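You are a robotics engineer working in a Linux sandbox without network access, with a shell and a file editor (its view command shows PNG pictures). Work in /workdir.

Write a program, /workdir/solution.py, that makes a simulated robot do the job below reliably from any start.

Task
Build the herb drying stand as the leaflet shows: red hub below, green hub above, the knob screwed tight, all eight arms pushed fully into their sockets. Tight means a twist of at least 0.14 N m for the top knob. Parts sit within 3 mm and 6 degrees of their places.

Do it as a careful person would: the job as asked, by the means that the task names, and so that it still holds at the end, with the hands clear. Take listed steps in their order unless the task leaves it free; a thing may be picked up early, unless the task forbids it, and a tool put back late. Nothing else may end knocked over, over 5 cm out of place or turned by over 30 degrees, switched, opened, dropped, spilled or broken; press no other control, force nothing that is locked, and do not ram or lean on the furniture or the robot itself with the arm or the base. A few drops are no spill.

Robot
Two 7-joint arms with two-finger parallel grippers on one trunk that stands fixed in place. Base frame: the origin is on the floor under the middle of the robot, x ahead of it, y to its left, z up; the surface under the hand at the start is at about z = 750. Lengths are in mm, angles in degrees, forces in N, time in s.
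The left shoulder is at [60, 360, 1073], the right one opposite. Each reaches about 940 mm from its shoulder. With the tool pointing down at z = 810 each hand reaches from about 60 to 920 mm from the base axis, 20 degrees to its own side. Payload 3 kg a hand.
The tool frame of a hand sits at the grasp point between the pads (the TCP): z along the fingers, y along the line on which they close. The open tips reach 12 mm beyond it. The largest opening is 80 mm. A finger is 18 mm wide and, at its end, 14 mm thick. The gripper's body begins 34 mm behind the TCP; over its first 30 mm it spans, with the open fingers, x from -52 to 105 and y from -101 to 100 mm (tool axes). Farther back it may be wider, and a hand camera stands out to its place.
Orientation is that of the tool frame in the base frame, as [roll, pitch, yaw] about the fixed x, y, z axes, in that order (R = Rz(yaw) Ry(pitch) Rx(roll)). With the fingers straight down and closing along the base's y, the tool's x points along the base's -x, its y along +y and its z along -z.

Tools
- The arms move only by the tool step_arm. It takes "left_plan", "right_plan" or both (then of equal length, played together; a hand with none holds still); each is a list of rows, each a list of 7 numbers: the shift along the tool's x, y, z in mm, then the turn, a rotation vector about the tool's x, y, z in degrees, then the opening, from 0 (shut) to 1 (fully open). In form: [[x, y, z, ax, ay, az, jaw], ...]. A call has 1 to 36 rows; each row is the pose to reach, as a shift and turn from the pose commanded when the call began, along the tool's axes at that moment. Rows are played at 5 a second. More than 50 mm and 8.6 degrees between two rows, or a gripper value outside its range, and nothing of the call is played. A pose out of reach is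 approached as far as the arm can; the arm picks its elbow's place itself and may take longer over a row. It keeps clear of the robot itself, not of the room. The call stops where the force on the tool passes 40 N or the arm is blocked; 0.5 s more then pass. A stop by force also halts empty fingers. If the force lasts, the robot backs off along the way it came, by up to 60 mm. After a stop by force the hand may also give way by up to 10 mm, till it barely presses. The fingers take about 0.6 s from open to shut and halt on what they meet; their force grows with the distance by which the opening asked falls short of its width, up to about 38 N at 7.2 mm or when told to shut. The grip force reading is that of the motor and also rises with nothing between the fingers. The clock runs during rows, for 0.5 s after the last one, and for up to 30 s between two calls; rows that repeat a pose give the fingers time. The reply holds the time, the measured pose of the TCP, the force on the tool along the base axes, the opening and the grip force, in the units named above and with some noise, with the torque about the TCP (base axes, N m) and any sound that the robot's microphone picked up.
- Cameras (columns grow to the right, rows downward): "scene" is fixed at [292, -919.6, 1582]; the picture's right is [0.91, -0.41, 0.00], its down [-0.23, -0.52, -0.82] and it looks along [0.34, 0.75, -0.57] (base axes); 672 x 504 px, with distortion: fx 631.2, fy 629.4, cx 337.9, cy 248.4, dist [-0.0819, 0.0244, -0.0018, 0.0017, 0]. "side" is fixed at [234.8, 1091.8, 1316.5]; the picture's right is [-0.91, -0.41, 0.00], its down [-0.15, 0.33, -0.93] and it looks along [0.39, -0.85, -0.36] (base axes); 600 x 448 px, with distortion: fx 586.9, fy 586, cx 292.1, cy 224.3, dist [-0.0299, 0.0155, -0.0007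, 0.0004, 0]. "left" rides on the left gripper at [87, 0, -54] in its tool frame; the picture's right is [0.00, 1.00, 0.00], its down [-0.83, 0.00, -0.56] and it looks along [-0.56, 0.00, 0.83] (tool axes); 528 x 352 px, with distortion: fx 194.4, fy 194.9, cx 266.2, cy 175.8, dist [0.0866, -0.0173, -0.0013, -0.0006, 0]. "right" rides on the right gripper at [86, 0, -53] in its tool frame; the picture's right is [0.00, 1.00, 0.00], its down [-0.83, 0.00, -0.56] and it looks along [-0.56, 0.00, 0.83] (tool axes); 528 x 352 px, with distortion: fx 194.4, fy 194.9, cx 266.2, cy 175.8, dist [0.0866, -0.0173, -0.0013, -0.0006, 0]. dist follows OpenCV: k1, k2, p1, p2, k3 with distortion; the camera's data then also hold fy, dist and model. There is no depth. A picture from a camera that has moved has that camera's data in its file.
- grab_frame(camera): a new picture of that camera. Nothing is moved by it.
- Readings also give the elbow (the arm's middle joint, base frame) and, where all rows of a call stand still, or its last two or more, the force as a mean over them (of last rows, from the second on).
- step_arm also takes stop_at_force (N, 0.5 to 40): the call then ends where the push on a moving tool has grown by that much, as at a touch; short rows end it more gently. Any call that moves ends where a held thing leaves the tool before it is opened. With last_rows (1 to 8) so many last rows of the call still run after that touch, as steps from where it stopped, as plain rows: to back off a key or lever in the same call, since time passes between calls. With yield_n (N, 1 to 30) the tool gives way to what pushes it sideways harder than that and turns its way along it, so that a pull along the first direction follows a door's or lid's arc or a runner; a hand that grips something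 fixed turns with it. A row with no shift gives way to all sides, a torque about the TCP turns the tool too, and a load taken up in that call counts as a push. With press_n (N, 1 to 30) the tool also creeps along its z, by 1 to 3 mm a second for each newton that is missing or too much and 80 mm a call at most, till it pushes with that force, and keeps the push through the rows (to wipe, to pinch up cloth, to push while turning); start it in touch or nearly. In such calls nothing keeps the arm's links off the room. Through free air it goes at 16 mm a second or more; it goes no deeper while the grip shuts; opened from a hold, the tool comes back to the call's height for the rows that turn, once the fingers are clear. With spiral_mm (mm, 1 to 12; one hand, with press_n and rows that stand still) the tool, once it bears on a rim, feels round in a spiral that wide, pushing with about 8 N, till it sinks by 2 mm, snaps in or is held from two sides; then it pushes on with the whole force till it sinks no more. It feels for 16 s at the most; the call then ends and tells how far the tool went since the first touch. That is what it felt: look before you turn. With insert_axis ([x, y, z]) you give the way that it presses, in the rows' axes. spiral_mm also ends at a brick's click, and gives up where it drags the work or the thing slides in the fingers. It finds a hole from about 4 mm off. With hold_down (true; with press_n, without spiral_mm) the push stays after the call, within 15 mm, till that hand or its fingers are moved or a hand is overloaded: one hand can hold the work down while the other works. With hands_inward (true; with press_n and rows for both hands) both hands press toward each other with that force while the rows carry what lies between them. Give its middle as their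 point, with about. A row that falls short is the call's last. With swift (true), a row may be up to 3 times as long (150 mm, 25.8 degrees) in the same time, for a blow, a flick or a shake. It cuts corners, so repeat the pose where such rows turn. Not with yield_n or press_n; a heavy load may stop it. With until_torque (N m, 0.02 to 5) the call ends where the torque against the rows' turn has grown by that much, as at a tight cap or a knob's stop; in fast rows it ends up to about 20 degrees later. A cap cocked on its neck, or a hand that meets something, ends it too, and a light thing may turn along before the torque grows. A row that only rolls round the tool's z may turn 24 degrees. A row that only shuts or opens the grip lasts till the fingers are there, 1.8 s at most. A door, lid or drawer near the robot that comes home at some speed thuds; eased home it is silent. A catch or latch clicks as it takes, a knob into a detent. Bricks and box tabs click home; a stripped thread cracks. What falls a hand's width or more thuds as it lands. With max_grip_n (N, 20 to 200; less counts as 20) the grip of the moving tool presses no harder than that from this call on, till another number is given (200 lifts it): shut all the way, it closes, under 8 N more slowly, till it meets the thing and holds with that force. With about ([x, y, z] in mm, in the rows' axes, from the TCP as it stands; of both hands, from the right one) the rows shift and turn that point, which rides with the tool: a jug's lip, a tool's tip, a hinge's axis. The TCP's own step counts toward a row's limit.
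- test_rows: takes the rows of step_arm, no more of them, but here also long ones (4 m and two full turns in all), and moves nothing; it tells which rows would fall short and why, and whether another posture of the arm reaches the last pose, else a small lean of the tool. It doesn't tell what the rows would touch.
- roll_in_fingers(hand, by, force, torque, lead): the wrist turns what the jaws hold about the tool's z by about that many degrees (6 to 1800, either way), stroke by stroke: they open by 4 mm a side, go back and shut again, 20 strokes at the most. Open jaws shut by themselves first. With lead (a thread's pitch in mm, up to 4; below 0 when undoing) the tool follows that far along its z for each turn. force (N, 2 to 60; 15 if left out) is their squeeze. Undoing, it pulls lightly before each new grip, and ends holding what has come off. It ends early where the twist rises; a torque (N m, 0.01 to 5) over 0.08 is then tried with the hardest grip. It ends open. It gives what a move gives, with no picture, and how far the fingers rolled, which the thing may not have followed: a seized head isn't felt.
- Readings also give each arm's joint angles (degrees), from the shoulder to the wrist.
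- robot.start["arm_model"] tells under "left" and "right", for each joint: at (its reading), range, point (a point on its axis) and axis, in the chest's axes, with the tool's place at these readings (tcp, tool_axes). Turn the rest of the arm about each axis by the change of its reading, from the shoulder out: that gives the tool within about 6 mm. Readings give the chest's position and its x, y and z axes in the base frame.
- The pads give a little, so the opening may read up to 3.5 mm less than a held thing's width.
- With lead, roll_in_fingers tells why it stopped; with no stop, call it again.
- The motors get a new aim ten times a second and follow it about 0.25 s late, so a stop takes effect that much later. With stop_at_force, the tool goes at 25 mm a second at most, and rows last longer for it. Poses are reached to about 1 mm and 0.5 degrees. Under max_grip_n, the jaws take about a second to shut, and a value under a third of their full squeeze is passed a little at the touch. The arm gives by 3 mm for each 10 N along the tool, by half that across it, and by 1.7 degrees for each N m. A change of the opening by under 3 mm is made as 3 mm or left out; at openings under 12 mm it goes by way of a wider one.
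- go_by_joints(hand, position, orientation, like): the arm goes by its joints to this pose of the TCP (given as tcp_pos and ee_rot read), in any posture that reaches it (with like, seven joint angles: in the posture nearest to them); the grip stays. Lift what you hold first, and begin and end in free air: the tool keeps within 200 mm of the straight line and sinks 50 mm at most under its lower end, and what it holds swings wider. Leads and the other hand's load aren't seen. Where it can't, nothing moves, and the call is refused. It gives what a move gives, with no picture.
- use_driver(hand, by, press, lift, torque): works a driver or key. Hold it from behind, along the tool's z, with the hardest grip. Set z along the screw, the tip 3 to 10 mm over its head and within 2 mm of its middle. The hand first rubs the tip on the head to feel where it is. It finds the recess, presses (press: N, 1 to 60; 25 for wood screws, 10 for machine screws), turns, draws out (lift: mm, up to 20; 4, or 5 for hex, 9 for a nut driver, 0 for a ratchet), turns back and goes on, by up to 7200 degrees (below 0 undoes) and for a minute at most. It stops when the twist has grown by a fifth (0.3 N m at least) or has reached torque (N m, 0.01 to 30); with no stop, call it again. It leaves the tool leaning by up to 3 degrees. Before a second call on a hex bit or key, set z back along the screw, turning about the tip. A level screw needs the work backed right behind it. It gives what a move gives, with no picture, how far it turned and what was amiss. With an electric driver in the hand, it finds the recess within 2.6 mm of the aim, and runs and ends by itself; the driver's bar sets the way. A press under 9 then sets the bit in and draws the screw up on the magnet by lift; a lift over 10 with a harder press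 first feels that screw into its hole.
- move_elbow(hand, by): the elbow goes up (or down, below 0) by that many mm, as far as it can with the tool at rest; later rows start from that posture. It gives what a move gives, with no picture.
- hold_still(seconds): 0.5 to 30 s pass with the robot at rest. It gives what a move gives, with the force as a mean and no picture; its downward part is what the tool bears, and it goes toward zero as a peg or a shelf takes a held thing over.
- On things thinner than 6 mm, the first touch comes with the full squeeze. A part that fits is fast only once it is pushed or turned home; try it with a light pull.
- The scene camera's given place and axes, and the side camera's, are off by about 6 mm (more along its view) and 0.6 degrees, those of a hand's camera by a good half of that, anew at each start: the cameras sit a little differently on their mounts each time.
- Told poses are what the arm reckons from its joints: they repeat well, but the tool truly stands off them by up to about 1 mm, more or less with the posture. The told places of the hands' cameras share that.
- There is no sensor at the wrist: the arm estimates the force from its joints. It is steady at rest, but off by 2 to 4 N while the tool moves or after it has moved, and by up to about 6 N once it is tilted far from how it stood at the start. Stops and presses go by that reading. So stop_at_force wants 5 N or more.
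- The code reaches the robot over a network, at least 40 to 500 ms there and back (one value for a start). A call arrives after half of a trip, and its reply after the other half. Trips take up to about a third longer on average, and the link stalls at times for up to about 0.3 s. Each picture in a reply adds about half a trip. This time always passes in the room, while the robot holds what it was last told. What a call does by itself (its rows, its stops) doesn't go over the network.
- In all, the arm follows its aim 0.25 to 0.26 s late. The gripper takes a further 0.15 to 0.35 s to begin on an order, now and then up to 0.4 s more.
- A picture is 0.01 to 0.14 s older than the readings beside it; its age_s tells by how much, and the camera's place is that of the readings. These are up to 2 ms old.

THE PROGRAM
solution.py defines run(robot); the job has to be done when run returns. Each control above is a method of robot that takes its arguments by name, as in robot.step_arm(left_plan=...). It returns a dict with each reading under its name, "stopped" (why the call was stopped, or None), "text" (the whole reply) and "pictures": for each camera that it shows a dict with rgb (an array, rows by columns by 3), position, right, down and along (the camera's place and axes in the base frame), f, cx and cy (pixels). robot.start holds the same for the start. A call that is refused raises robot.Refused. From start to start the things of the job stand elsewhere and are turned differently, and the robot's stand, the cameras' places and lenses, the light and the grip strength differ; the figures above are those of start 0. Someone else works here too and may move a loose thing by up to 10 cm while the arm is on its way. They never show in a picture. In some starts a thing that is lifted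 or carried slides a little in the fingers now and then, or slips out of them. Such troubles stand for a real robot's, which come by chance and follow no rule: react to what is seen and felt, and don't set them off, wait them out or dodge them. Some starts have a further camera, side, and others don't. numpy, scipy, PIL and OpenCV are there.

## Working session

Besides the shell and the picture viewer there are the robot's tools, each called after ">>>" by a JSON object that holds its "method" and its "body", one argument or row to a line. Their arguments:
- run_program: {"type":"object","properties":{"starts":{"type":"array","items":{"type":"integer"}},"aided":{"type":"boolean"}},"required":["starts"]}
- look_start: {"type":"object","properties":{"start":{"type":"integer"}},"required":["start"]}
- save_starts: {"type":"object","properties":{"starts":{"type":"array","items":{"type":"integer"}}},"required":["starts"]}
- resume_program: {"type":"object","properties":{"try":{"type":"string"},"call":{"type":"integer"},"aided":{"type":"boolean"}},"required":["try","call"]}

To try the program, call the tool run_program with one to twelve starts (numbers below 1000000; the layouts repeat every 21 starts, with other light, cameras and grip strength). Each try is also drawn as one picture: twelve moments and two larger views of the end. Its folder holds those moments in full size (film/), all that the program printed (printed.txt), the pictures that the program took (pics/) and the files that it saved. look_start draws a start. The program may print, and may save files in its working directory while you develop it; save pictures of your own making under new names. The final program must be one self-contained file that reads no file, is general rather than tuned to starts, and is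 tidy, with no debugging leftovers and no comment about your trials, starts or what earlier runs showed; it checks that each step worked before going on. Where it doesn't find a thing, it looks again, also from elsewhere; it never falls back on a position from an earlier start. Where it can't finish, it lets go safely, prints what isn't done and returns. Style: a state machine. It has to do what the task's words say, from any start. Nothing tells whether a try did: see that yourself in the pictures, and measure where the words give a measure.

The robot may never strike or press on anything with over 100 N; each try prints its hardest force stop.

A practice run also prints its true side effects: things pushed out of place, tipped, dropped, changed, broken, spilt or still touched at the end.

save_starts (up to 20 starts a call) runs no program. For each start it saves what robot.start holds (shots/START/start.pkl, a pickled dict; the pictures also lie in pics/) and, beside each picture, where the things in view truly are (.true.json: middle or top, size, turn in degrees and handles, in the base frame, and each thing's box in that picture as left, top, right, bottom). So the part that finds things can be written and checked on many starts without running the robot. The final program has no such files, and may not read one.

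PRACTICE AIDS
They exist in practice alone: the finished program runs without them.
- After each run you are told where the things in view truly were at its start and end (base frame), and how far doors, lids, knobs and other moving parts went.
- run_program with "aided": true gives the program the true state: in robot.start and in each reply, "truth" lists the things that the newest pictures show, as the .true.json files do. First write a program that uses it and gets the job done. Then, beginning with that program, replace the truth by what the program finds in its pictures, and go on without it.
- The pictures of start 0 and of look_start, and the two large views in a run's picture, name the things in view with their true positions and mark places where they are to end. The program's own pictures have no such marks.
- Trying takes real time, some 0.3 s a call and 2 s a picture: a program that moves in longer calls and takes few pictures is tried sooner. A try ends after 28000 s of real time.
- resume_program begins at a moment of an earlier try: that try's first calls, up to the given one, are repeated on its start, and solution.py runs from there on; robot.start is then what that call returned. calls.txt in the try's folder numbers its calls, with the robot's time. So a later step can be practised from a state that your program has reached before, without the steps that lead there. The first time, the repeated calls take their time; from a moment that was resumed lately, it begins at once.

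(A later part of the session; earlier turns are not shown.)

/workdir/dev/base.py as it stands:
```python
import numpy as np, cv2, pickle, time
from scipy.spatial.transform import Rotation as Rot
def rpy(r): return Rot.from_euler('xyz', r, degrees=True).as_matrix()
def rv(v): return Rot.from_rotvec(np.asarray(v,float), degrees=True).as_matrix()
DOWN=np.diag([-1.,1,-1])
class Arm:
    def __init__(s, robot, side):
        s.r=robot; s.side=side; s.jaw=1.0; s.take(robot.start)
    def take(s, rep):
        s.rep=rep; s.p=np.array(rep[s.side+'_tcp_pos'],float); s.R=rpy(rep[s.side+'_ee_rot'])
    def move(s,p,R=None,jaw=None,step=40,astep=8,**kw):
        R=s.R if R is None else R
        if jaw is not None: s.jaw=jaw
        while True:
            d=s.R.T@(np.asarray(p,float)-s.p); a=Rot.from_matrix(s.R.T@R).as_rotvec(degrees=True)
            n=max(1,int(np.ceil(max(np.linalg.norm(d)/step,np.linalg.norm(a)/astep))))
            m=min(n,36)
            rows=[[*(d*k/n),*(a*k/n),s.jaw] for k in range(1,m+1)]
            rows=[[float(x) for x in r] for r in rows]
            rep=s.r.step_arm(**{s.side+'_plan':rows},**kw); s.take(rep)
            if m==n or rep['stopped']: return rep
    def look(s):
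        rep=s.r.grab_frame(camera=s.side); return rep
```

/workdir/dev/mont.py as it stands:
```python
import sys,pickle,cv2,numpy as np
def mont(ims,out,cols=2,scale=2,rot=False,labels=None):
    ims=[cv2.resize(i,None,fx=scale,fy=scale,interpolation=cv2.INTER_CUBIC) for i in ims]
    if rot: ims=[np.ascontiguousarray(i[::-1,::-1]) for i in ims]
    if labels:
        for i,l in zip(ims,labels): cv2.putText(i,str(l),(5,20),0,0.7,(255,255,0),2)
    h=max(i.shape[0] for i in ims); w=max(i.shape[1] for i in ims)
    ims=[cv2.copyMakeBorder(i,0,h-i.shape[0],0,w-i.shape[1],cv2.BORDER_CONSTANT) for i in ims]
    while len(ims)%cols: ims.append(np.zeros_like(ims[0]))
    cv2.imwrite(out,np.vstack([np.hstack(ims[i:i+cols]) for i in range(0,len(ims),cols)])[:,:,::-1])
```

View /tmp/a.png

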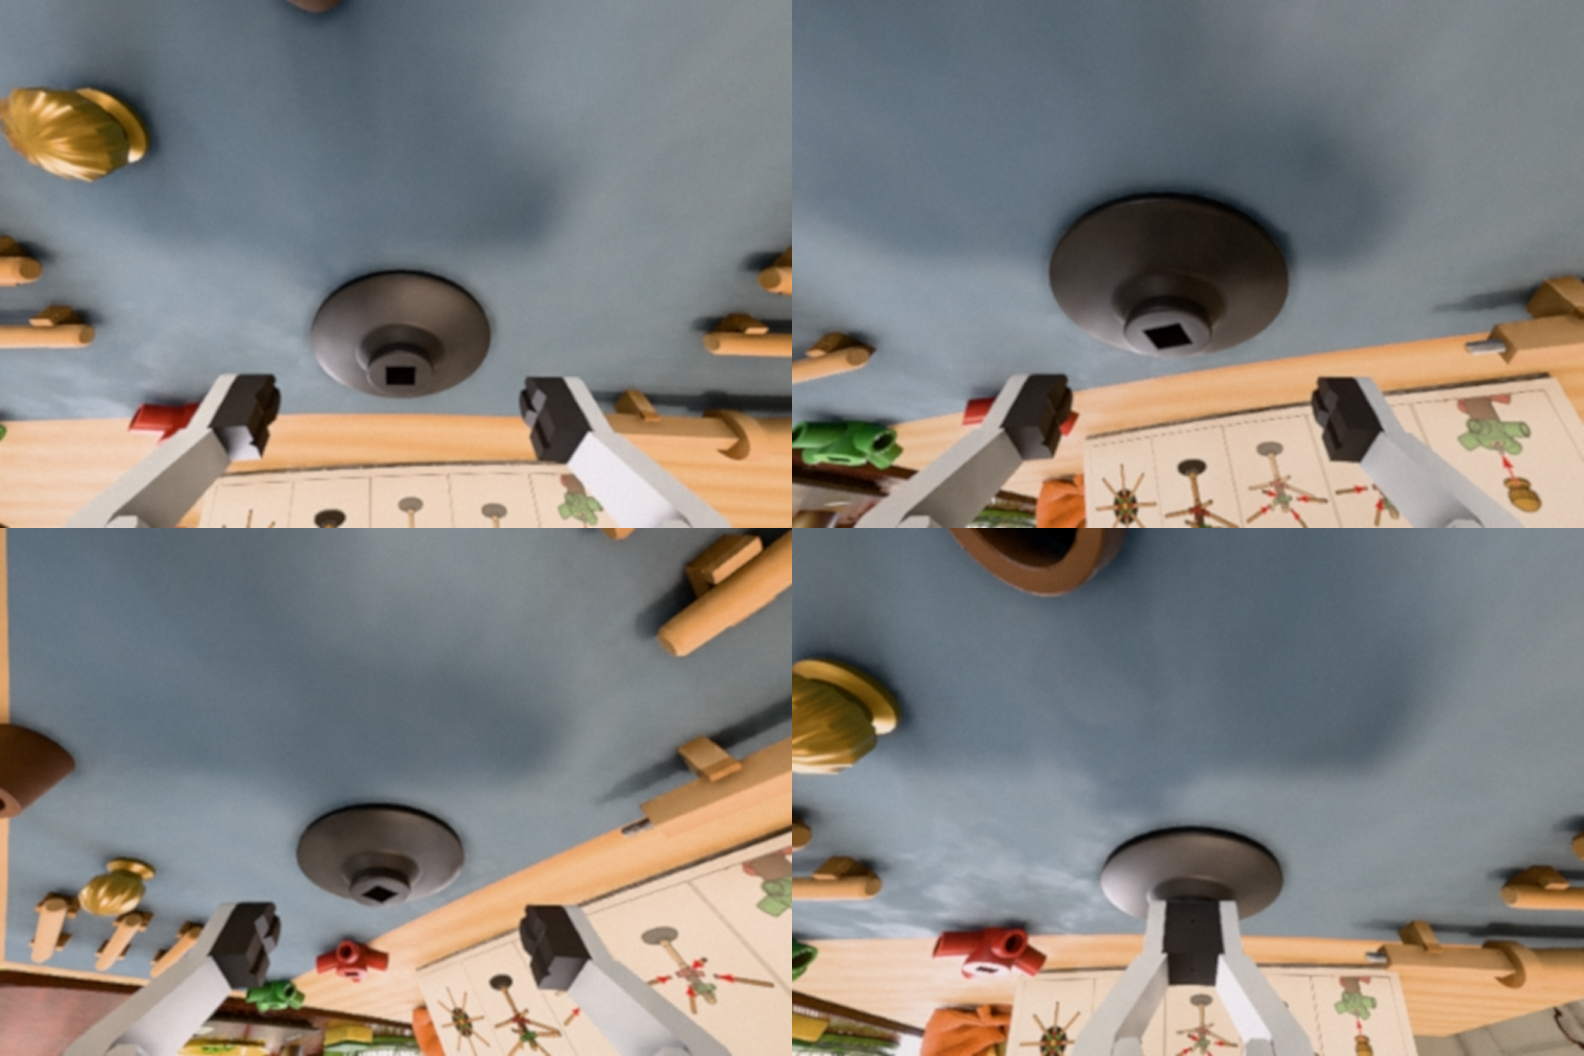

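View /tmp/b.png

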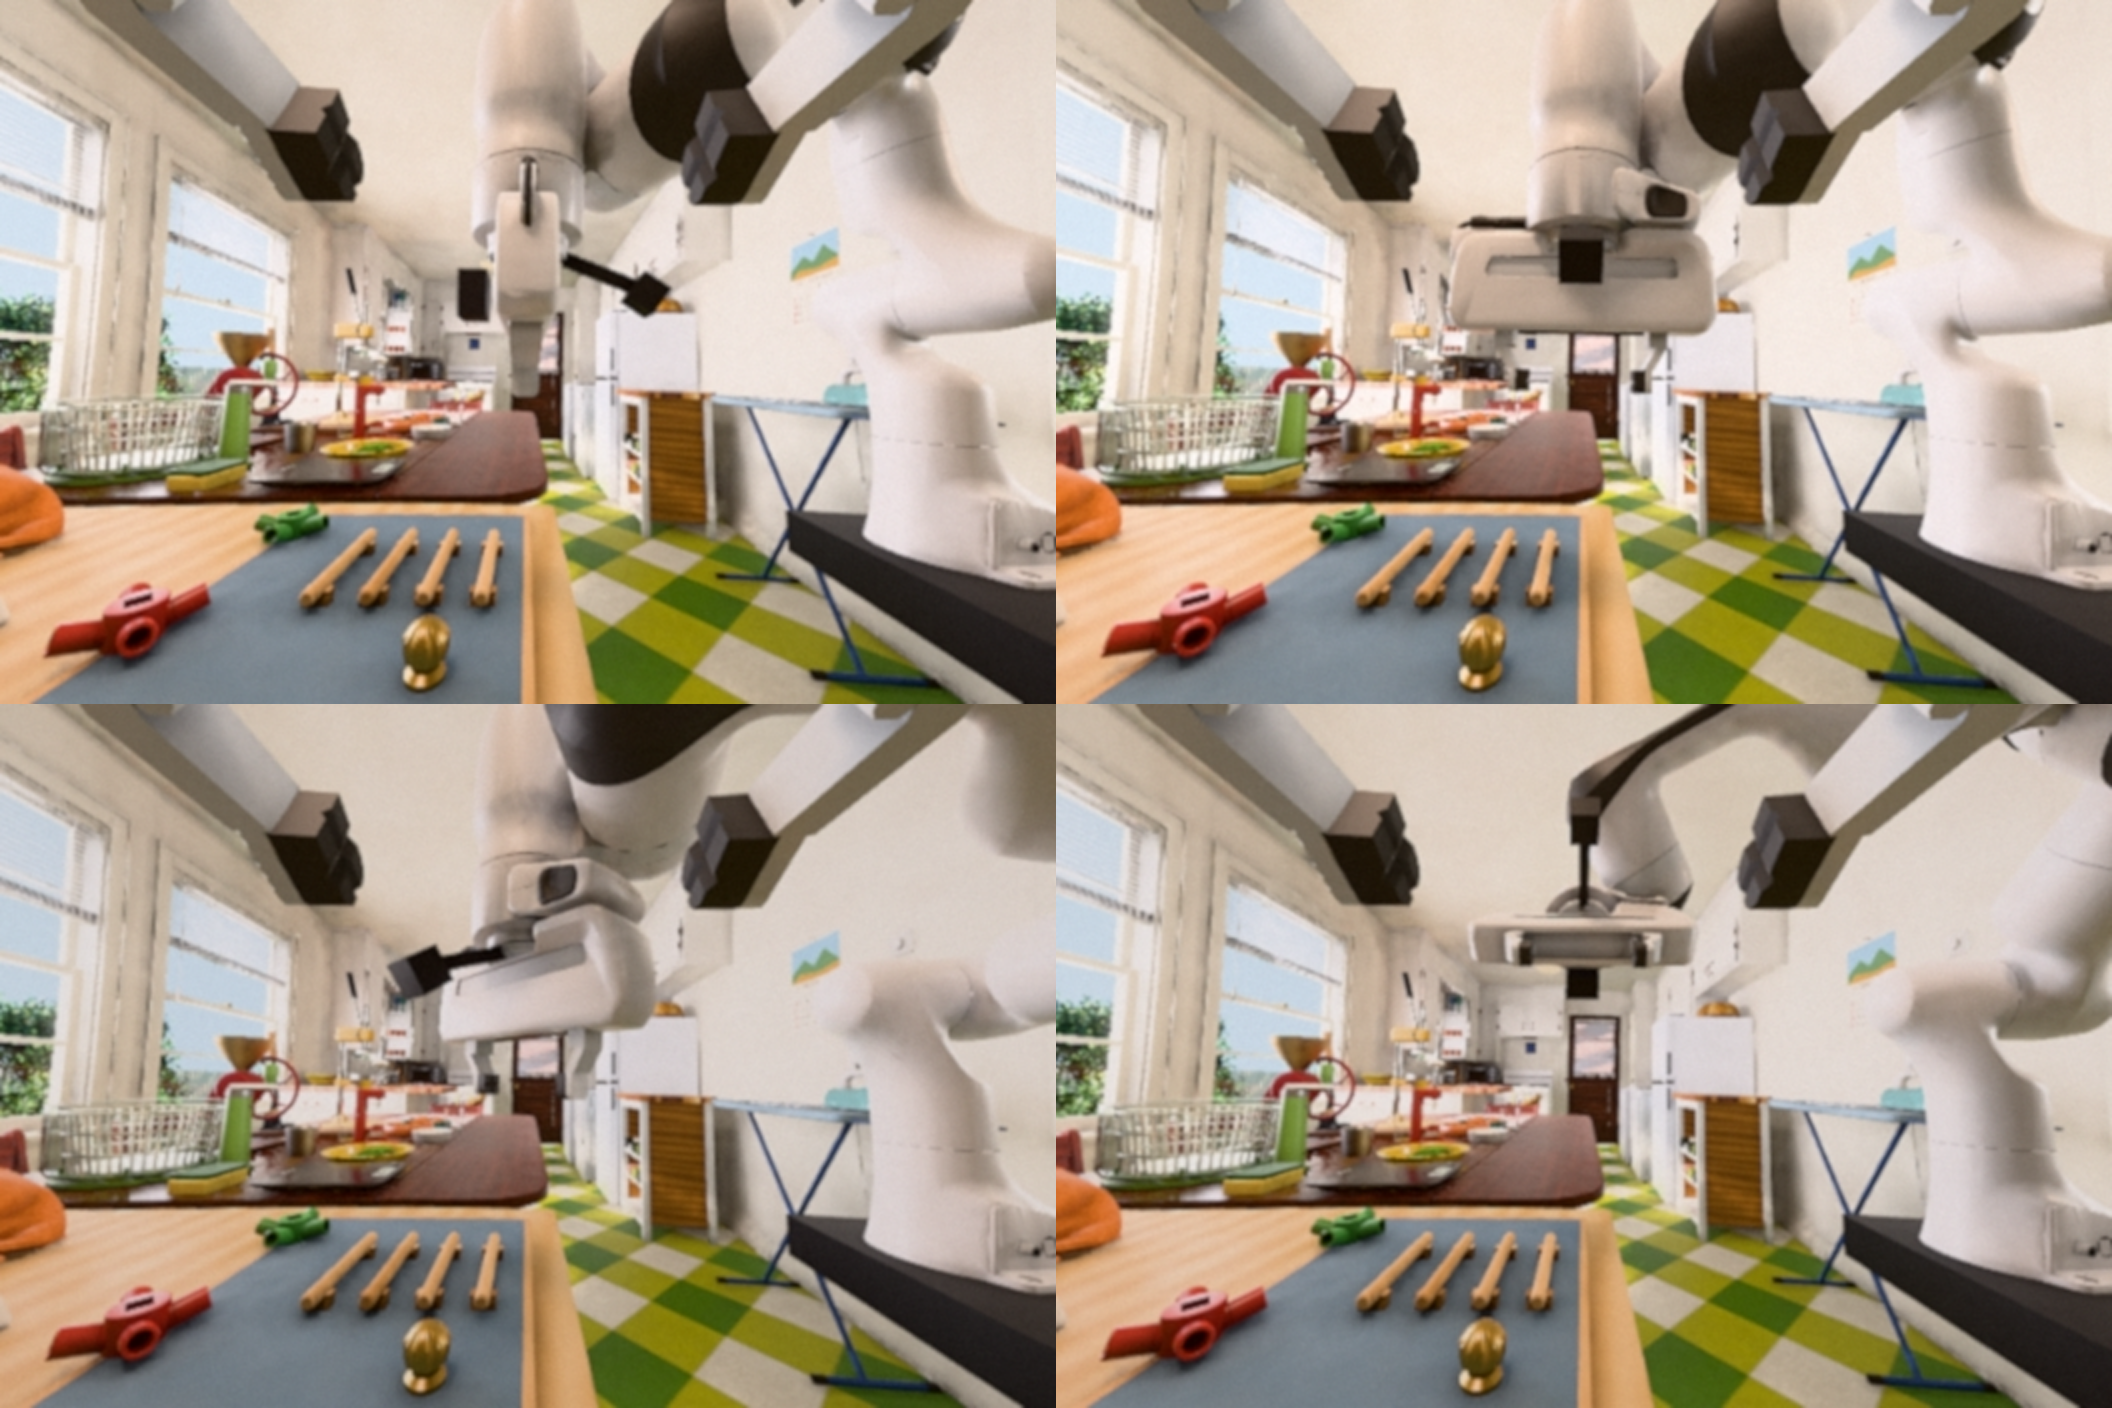

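```bash
cd /workdir; cat dev/base.py > solution.py; cat >> solution.py <<'E'
def run(robot):
    L=Arm(robot,'left'); R=Arm(robot,'right')
    log=[]
    Rz=lambda d: rv([0,0,d])
    Ry=lambda d: rv([0,d,0])
    def shot(a,p,Rm,name,jaw=None):
        if np.linalg.norm(a.p-p)>130: a.move((a.p+p)/2+[0,0,40],a.R)
        a.move(p,Rm,jaw)
        rep=a.move(p,Rm,jaw)
        print(name,rep['stopped'],np.round(a.p-np.array(p),1),rep[a.side+'_joint angles'])
        g=robot.grab_frame(camera=a.side)
        log.append((name,{s:(np.array(rep[s+'_tcp_pos']),rpy(rep[s+'_ee_rot']),rep[s+'_width']) for s in ('left','right')},a.side,g['pictures'][a.side]))
    def view(a,name,target,yaw,lean,dist,jaw=None):
        Rm=Rz(yaw)@Ry(-lean)@DOWN
        cam=np.array([87,0,-54.]); al=np.array([-.56,0,.83])
        p=np.array(target,float)-Rm@(cam+al*dist)
        p[2]=max(p[2],822)
        shot(a,p,Rm,name,jaw)
    red=[635,-114,775]; green=[752,-367,775]; knob=[719,-149,775]; spacer=[655,40,775]
    L.move([520,330,1020],DOWN)
    for yaw,lean in [(0,0),(0,-20),(45,0),(80,-15),(120,0),(160,10)]:
        view(R,'red',red,yaw,lean,125)
    for yaw,lean in [(120,0),(70,-10),(20,10),(-20,0)]:
        view(R,'knob',knob,yaw,lean,125)
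    for yaw,lean in [(-20,0),(0,-20),(45,10),(80,-15),(130,0)]:
        view(R,'green',green,yaw,lean,125)
    for yaw,lean in [(90,0),(45,0),(0,-10)]:
        view(R,'rackR',[690,-245,773],yaw,lean,170)
    for j in (1,.6,.3,0.1,0):
        shot(R,np.array([660,-100,850.]),DOWN,'fingers',j)
    R.move([520,-330,1020],DOWN,1)
    for yaw,lean in [(0,0),(-45,-15),(-100,0)]:
        view(L,'spacer',spacer,yaw,lean,125)
    for yaw,lean in [(-90,0),(-45,0),(-25,-15),(10,5)]:
        view(L,'foot',[780,0,775],yaw,lean,140)
    for yaw,lean,t in [(0,0,[850,241,782]),(0,-20,[835,241,782]),(0,0,[850,170,782]),(30,0,[850,160,782]),(0,0,[850,320,782]),(-45,0,[850,320,782]),(-80,0,[850,300,782])]:
        view(L,'post',t,yaw,lean,135)
    for yaw,lean in [(-90,0),(-45,0),(0,-10)]:
        view(L,'rackL',[690,245,773],yaw,lean,170)
    for j in (1,.6,.3,0.1,0):
        shot(L,np.array([660,100,850.]),DOWN,'fingers',j)
    pickle.dump(log,open('log.pkl','wb'))
E
```

```text
(no output)
```

>>> {"method": "run_program", "body": {
  "starts": [13],
  "aided": true
}}

```text
start 13: the program ran to its end; ended at 145 s after 145 calls; force stops 0; side effects: none; picture: runs/006_start13/film.png
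truly, at the start (base frame, mm): herb stand post middle [850.0, 241.0, 782.0], turned 147.0 degrees; hub spacer middle [655.0, 40.0, 774.0], turned -90.0 degrees; drying arm middle [770.0, 245.0, 773.0], turned 0.0 degrees; drying arm middle [724.0, 245.0, 773.0], turned 0.0 degrees; drying arm middle [678.0, 245.0, 773.0], turned 0.0 degrees; drying arm middle [632.0, 245.0, 773.0], turned 0.0 degrees; red hub middle [635.0, -114.0, 772.0], turned 85.0 degrees; drying arm middle [770.0, -245.0, 773.0], turned 0.0 degrees; drying arm middle [724.0, -245.0, 773.0], turned 0.0 degrees; drying arm middle [678.0, -245.0, 773.0], turned 0.0 degrees; drying arm middle [632.0, -245.0, 773.0], turned 0.0 degrees; green hub middle [752.0, -367.0, 772.0], turned 161.0 degrees; top knob middle [719.0, -149.0, 775.0], turned 85.0 degrees; herb stand work board middle [740.0, 0.0, 765.0], turned -90.0 degrees; herb stand foot middle [790.0, 0.0, 773.0], turned -90.0 degrees
truly, at the end (base frame, mm): herb stand post middle [850.0, 241.0, 782.0], turned 147.0 degrees; hub spacer middle [655.0, 40.0, 774.0], turned -90.0 degrees; drying arm middle [770.0, 245.0, 773.0], turned 0.0 degrees; drying arm middle [724.0, 245.0, 773.0], turned 0.0 degrees; drying arm middle [678.0, 245.0, 773.0], turned 0.0 degrees; drying arm middle [632.0, 245.0, 773.0], turned 0.0 degrees; red hub middle [635.0, -114.0, 772.0], turned 85.0 degrees; drying arm middle [770.0, -245.0, 773.0], turned 0.0 degrees; drying arm middle [724.0, -245.0, 773.0], turned 0.0 degrees; drying arm middle [678.0, -245.0, 773.0], turned 0.0 degrees; drying arm middle [632.0, -245.0, 773.0], turned 0.0 degrees; green hub middle [752.0, -367.0, 772.0], turned 161.0 degrees; top knob middle [719.0, -149.0, 775.0],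 turned 85.0 degrees; herb stand work board middle [740.0, 0.0, 765.0], turned -90.0 degrees; herb stand foot middle [790.0, 0.0, 773.0], turned -90.0 degrees; herb stand leaflet middle [1092.0, 49.0, 883.0], turned -101.0 degrees
truly, parts that move: kitchen scale tare button slides from 0 (shut) to 2 (open) mm: -0 at the start, -0 to -0 on the way, -0 at the end
 2.1, 46.4, 35.8]
green None [-0.1 -1.4  0.2] [2.1, 45.7, -4.0, 87.7, 3.7, 46.7, 16.9]
green None [ 0.3  0.3 -0.1] [-0.3, 69.7, -0.3, 41.0, -0.1, 89.3, -0.7]
green None [ 0.1  0.3 -0.2] [-12.6, 42.2, 12.9, 97.4, -1.7, 34.5, -47.3]
green None [-0.6  0.6  0.4] [-0.2, 46.6, 6.2, 85.9, -23.5, 54.0, -60.8]
green None [ 1.  -0.6  0.4] [-19.0, 44.2, 22.5, 94.6, -21.9, 45.7, -116.6]
rackR None [ 0.6  0.3 -0.1] [-7.7, 33.0, 18.5, 106.5, -14.3, 42.9, -71.5]
rackR None [-0.1  0.5  0.1] [0.3, 31.0, 10.3, 108.4, -8.0, 41.1, -30.2]
rackR None [ 0.4 -0.3 -0.3] [7.2, 37.1, 3.0, 95.1, 0.0, 57.8, 9.4]
fingers None [-0.3  1.2  0.3] [19.6, 34.6, 4.3, 103.3, -3.7, 42.2, 25.8]
fingers None [ 0.1 -0.2  0.2] [19.5, 34.6, 4.2, 103.3, -3.6, 42.2, 25.7]
fingers None [ 0.1 -0.2  0.2] [19.5, 34.6, 4.2, 103.3, -3.6, 42.2, 25.7]
fingers None [-0.1  0.5  0.2] [19.6, 34.6, 4.3, 103.3, -3.7, 42.2, 25.8]
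fingers None [ 0.2 -0.2  0.1] [19.5, 34.6, 4.2, 103.3, -3.6, 42.2, 25.7]
spacer None [-0.2 -0.3  0.5] [22.7, 42.8, 5.6, 93.1, -5.3, 44.1, 30.9]
spacer None [ 0.3  0.  -1. ] [22.1, 55.5, 11.7, 68.8, -13.9, 71.7, -8.5]
spacer None [0.7 0.9 0. ] [9.5, 44.3, 23.2, 94.7, -22.8, 45.7, -56.8]
foot None [-2.1  0.7  0. ] [23.5, 81.4, 17.1, 20.8, -17.3, 78.4, -60.4]
foot None [-7.5  0.1  0.2] [24.9, 80.6, 9.6, 21.6, -9.7, 77.9, -46.4]
foot None [-25.1   4.3   4.4] [25.1, 81.1, 9.5, 20.8, -9.7, 78.7, -44.3]
foot None [ 0.3 -0.   0.9] [28.1, 66.6, -2.1, 47.8, -1.4, 61.8, 37.8]
post None [-2.7  0.9  0.8] [8.4, 78.3, 0.1, 25.1, -0.2, 76.5, 8.6]
post None [-6.9  0.8  8. ] [8.4, 78.3, 0.1, 25.1, -0.3, 76.4, 8.6]
post None [-5.2 55.4  1.1] [9.6, 78.1, 0.1, 25.5, -0.3, 76.3, 9.8]
post None [-6.  46.4  0.8] [10.7, 77.9, -0.5, 25.8, 0.3, 76.1, 17.4]
post None [-0.3  0.8 -0.1] [2.6, 70.5, 0.6, 39.5, -0.5, 70.1, 3.1]
post None [-0.1 -0.  -0.1] [0.6, 68.1, 6.3, 44.2, -6.4, 67.7, -39.5]
post None [ 0.5 -0.4  0.1] [0.0, 67.1, 11.0, 46.5, -11.1, 67.3, -71.3]
rackL None [ 0.6 -0.3  0.5] [-5.0, 32.6, 15.6, 106.6, -12.4, 42.8, -72.7]
rackL None [ 0.3 -0.6  0.6] [2.9, 30.8, 7.5, 108.4, -6.1, 41.1, -30.9]
rackL None [ 0.4  0.2 -0.6] [9.4, 37.2, 0.5, 94.8, 1.8, 58.1, 8.4]
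fingers None [-0.1  0.   0.2] [21.7, 34.6, 1.9, 103.3, -1.7, 42.3, 24.4]
fingers None [0.1 0.3 0.2] [21.7, 34.6, 1.9, 103.3, -1.6, 42.2, 24.4]
fingers None [0.5 0.5 0.3] [21.7, 34.6, 1.9, 103.3, -1.7, 42.2, 24.4]
fingers None [0.  0.2 0.2] [21.4, 34.4, 2.1, 103.6, -1.3, 41.6, 24.1]
fingers None [-0.1  0.1  0.5] [21.7, 34.5, 1.9, 103.3, -1.7, 42.3, 24.4]
```

```bash
cd /workdir; python3 -c "
import sys; sys.path.insert(0,'dev')
from mont import *
L=pickle.load(open('runs/006_start13/log.pkl','rb'))
for i,l in enumerate(L): print(i,l[0],end='; ')
crop=lambda i:L[i][3]['rgb'][85:265,170:360]
mont([crop(i) for i in list(range(15))],'/tmp/a.png',scale=2,cols=5,labels=range(15))
mont([L[i][3]['rgb'][200:352,130:400] for i in [18,19,20,21,22,40]],'/tmp/b.png',scale=2.4,cols=3)
mont([L[i][3]['rgb'][60:260,70:460] for i in [23,26,28,30,31,32,33,35,36]],'/tmp/c.png',scale=1.7,cols=3)
"
```

```text
0 red; 1 red; 2 red; 3 red; 4 red; 5 red; 6 knob; 7 knob; 8 knob; 9 knob; 10 green; 11 green; 12 green; 13 green; 14 green; 15 rackR; 16 rackR; 17 rackR; 18 fingers; 19 fingers; 20 fingers; 21 fingers; 22 fingers; 23 spacer; 24 spacer; 25 spacer; 26 foot; 27 foot; 28 foot; 29 foot; 30 post; 31 post; 32 post; 33 post; 34 post; 35 post; 36 post; 37 rackL; 38 rackL; 39 rackL; 40 fingers; 41 fingers; 42 fingers; 43 fingers; 44 fingers; 
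```

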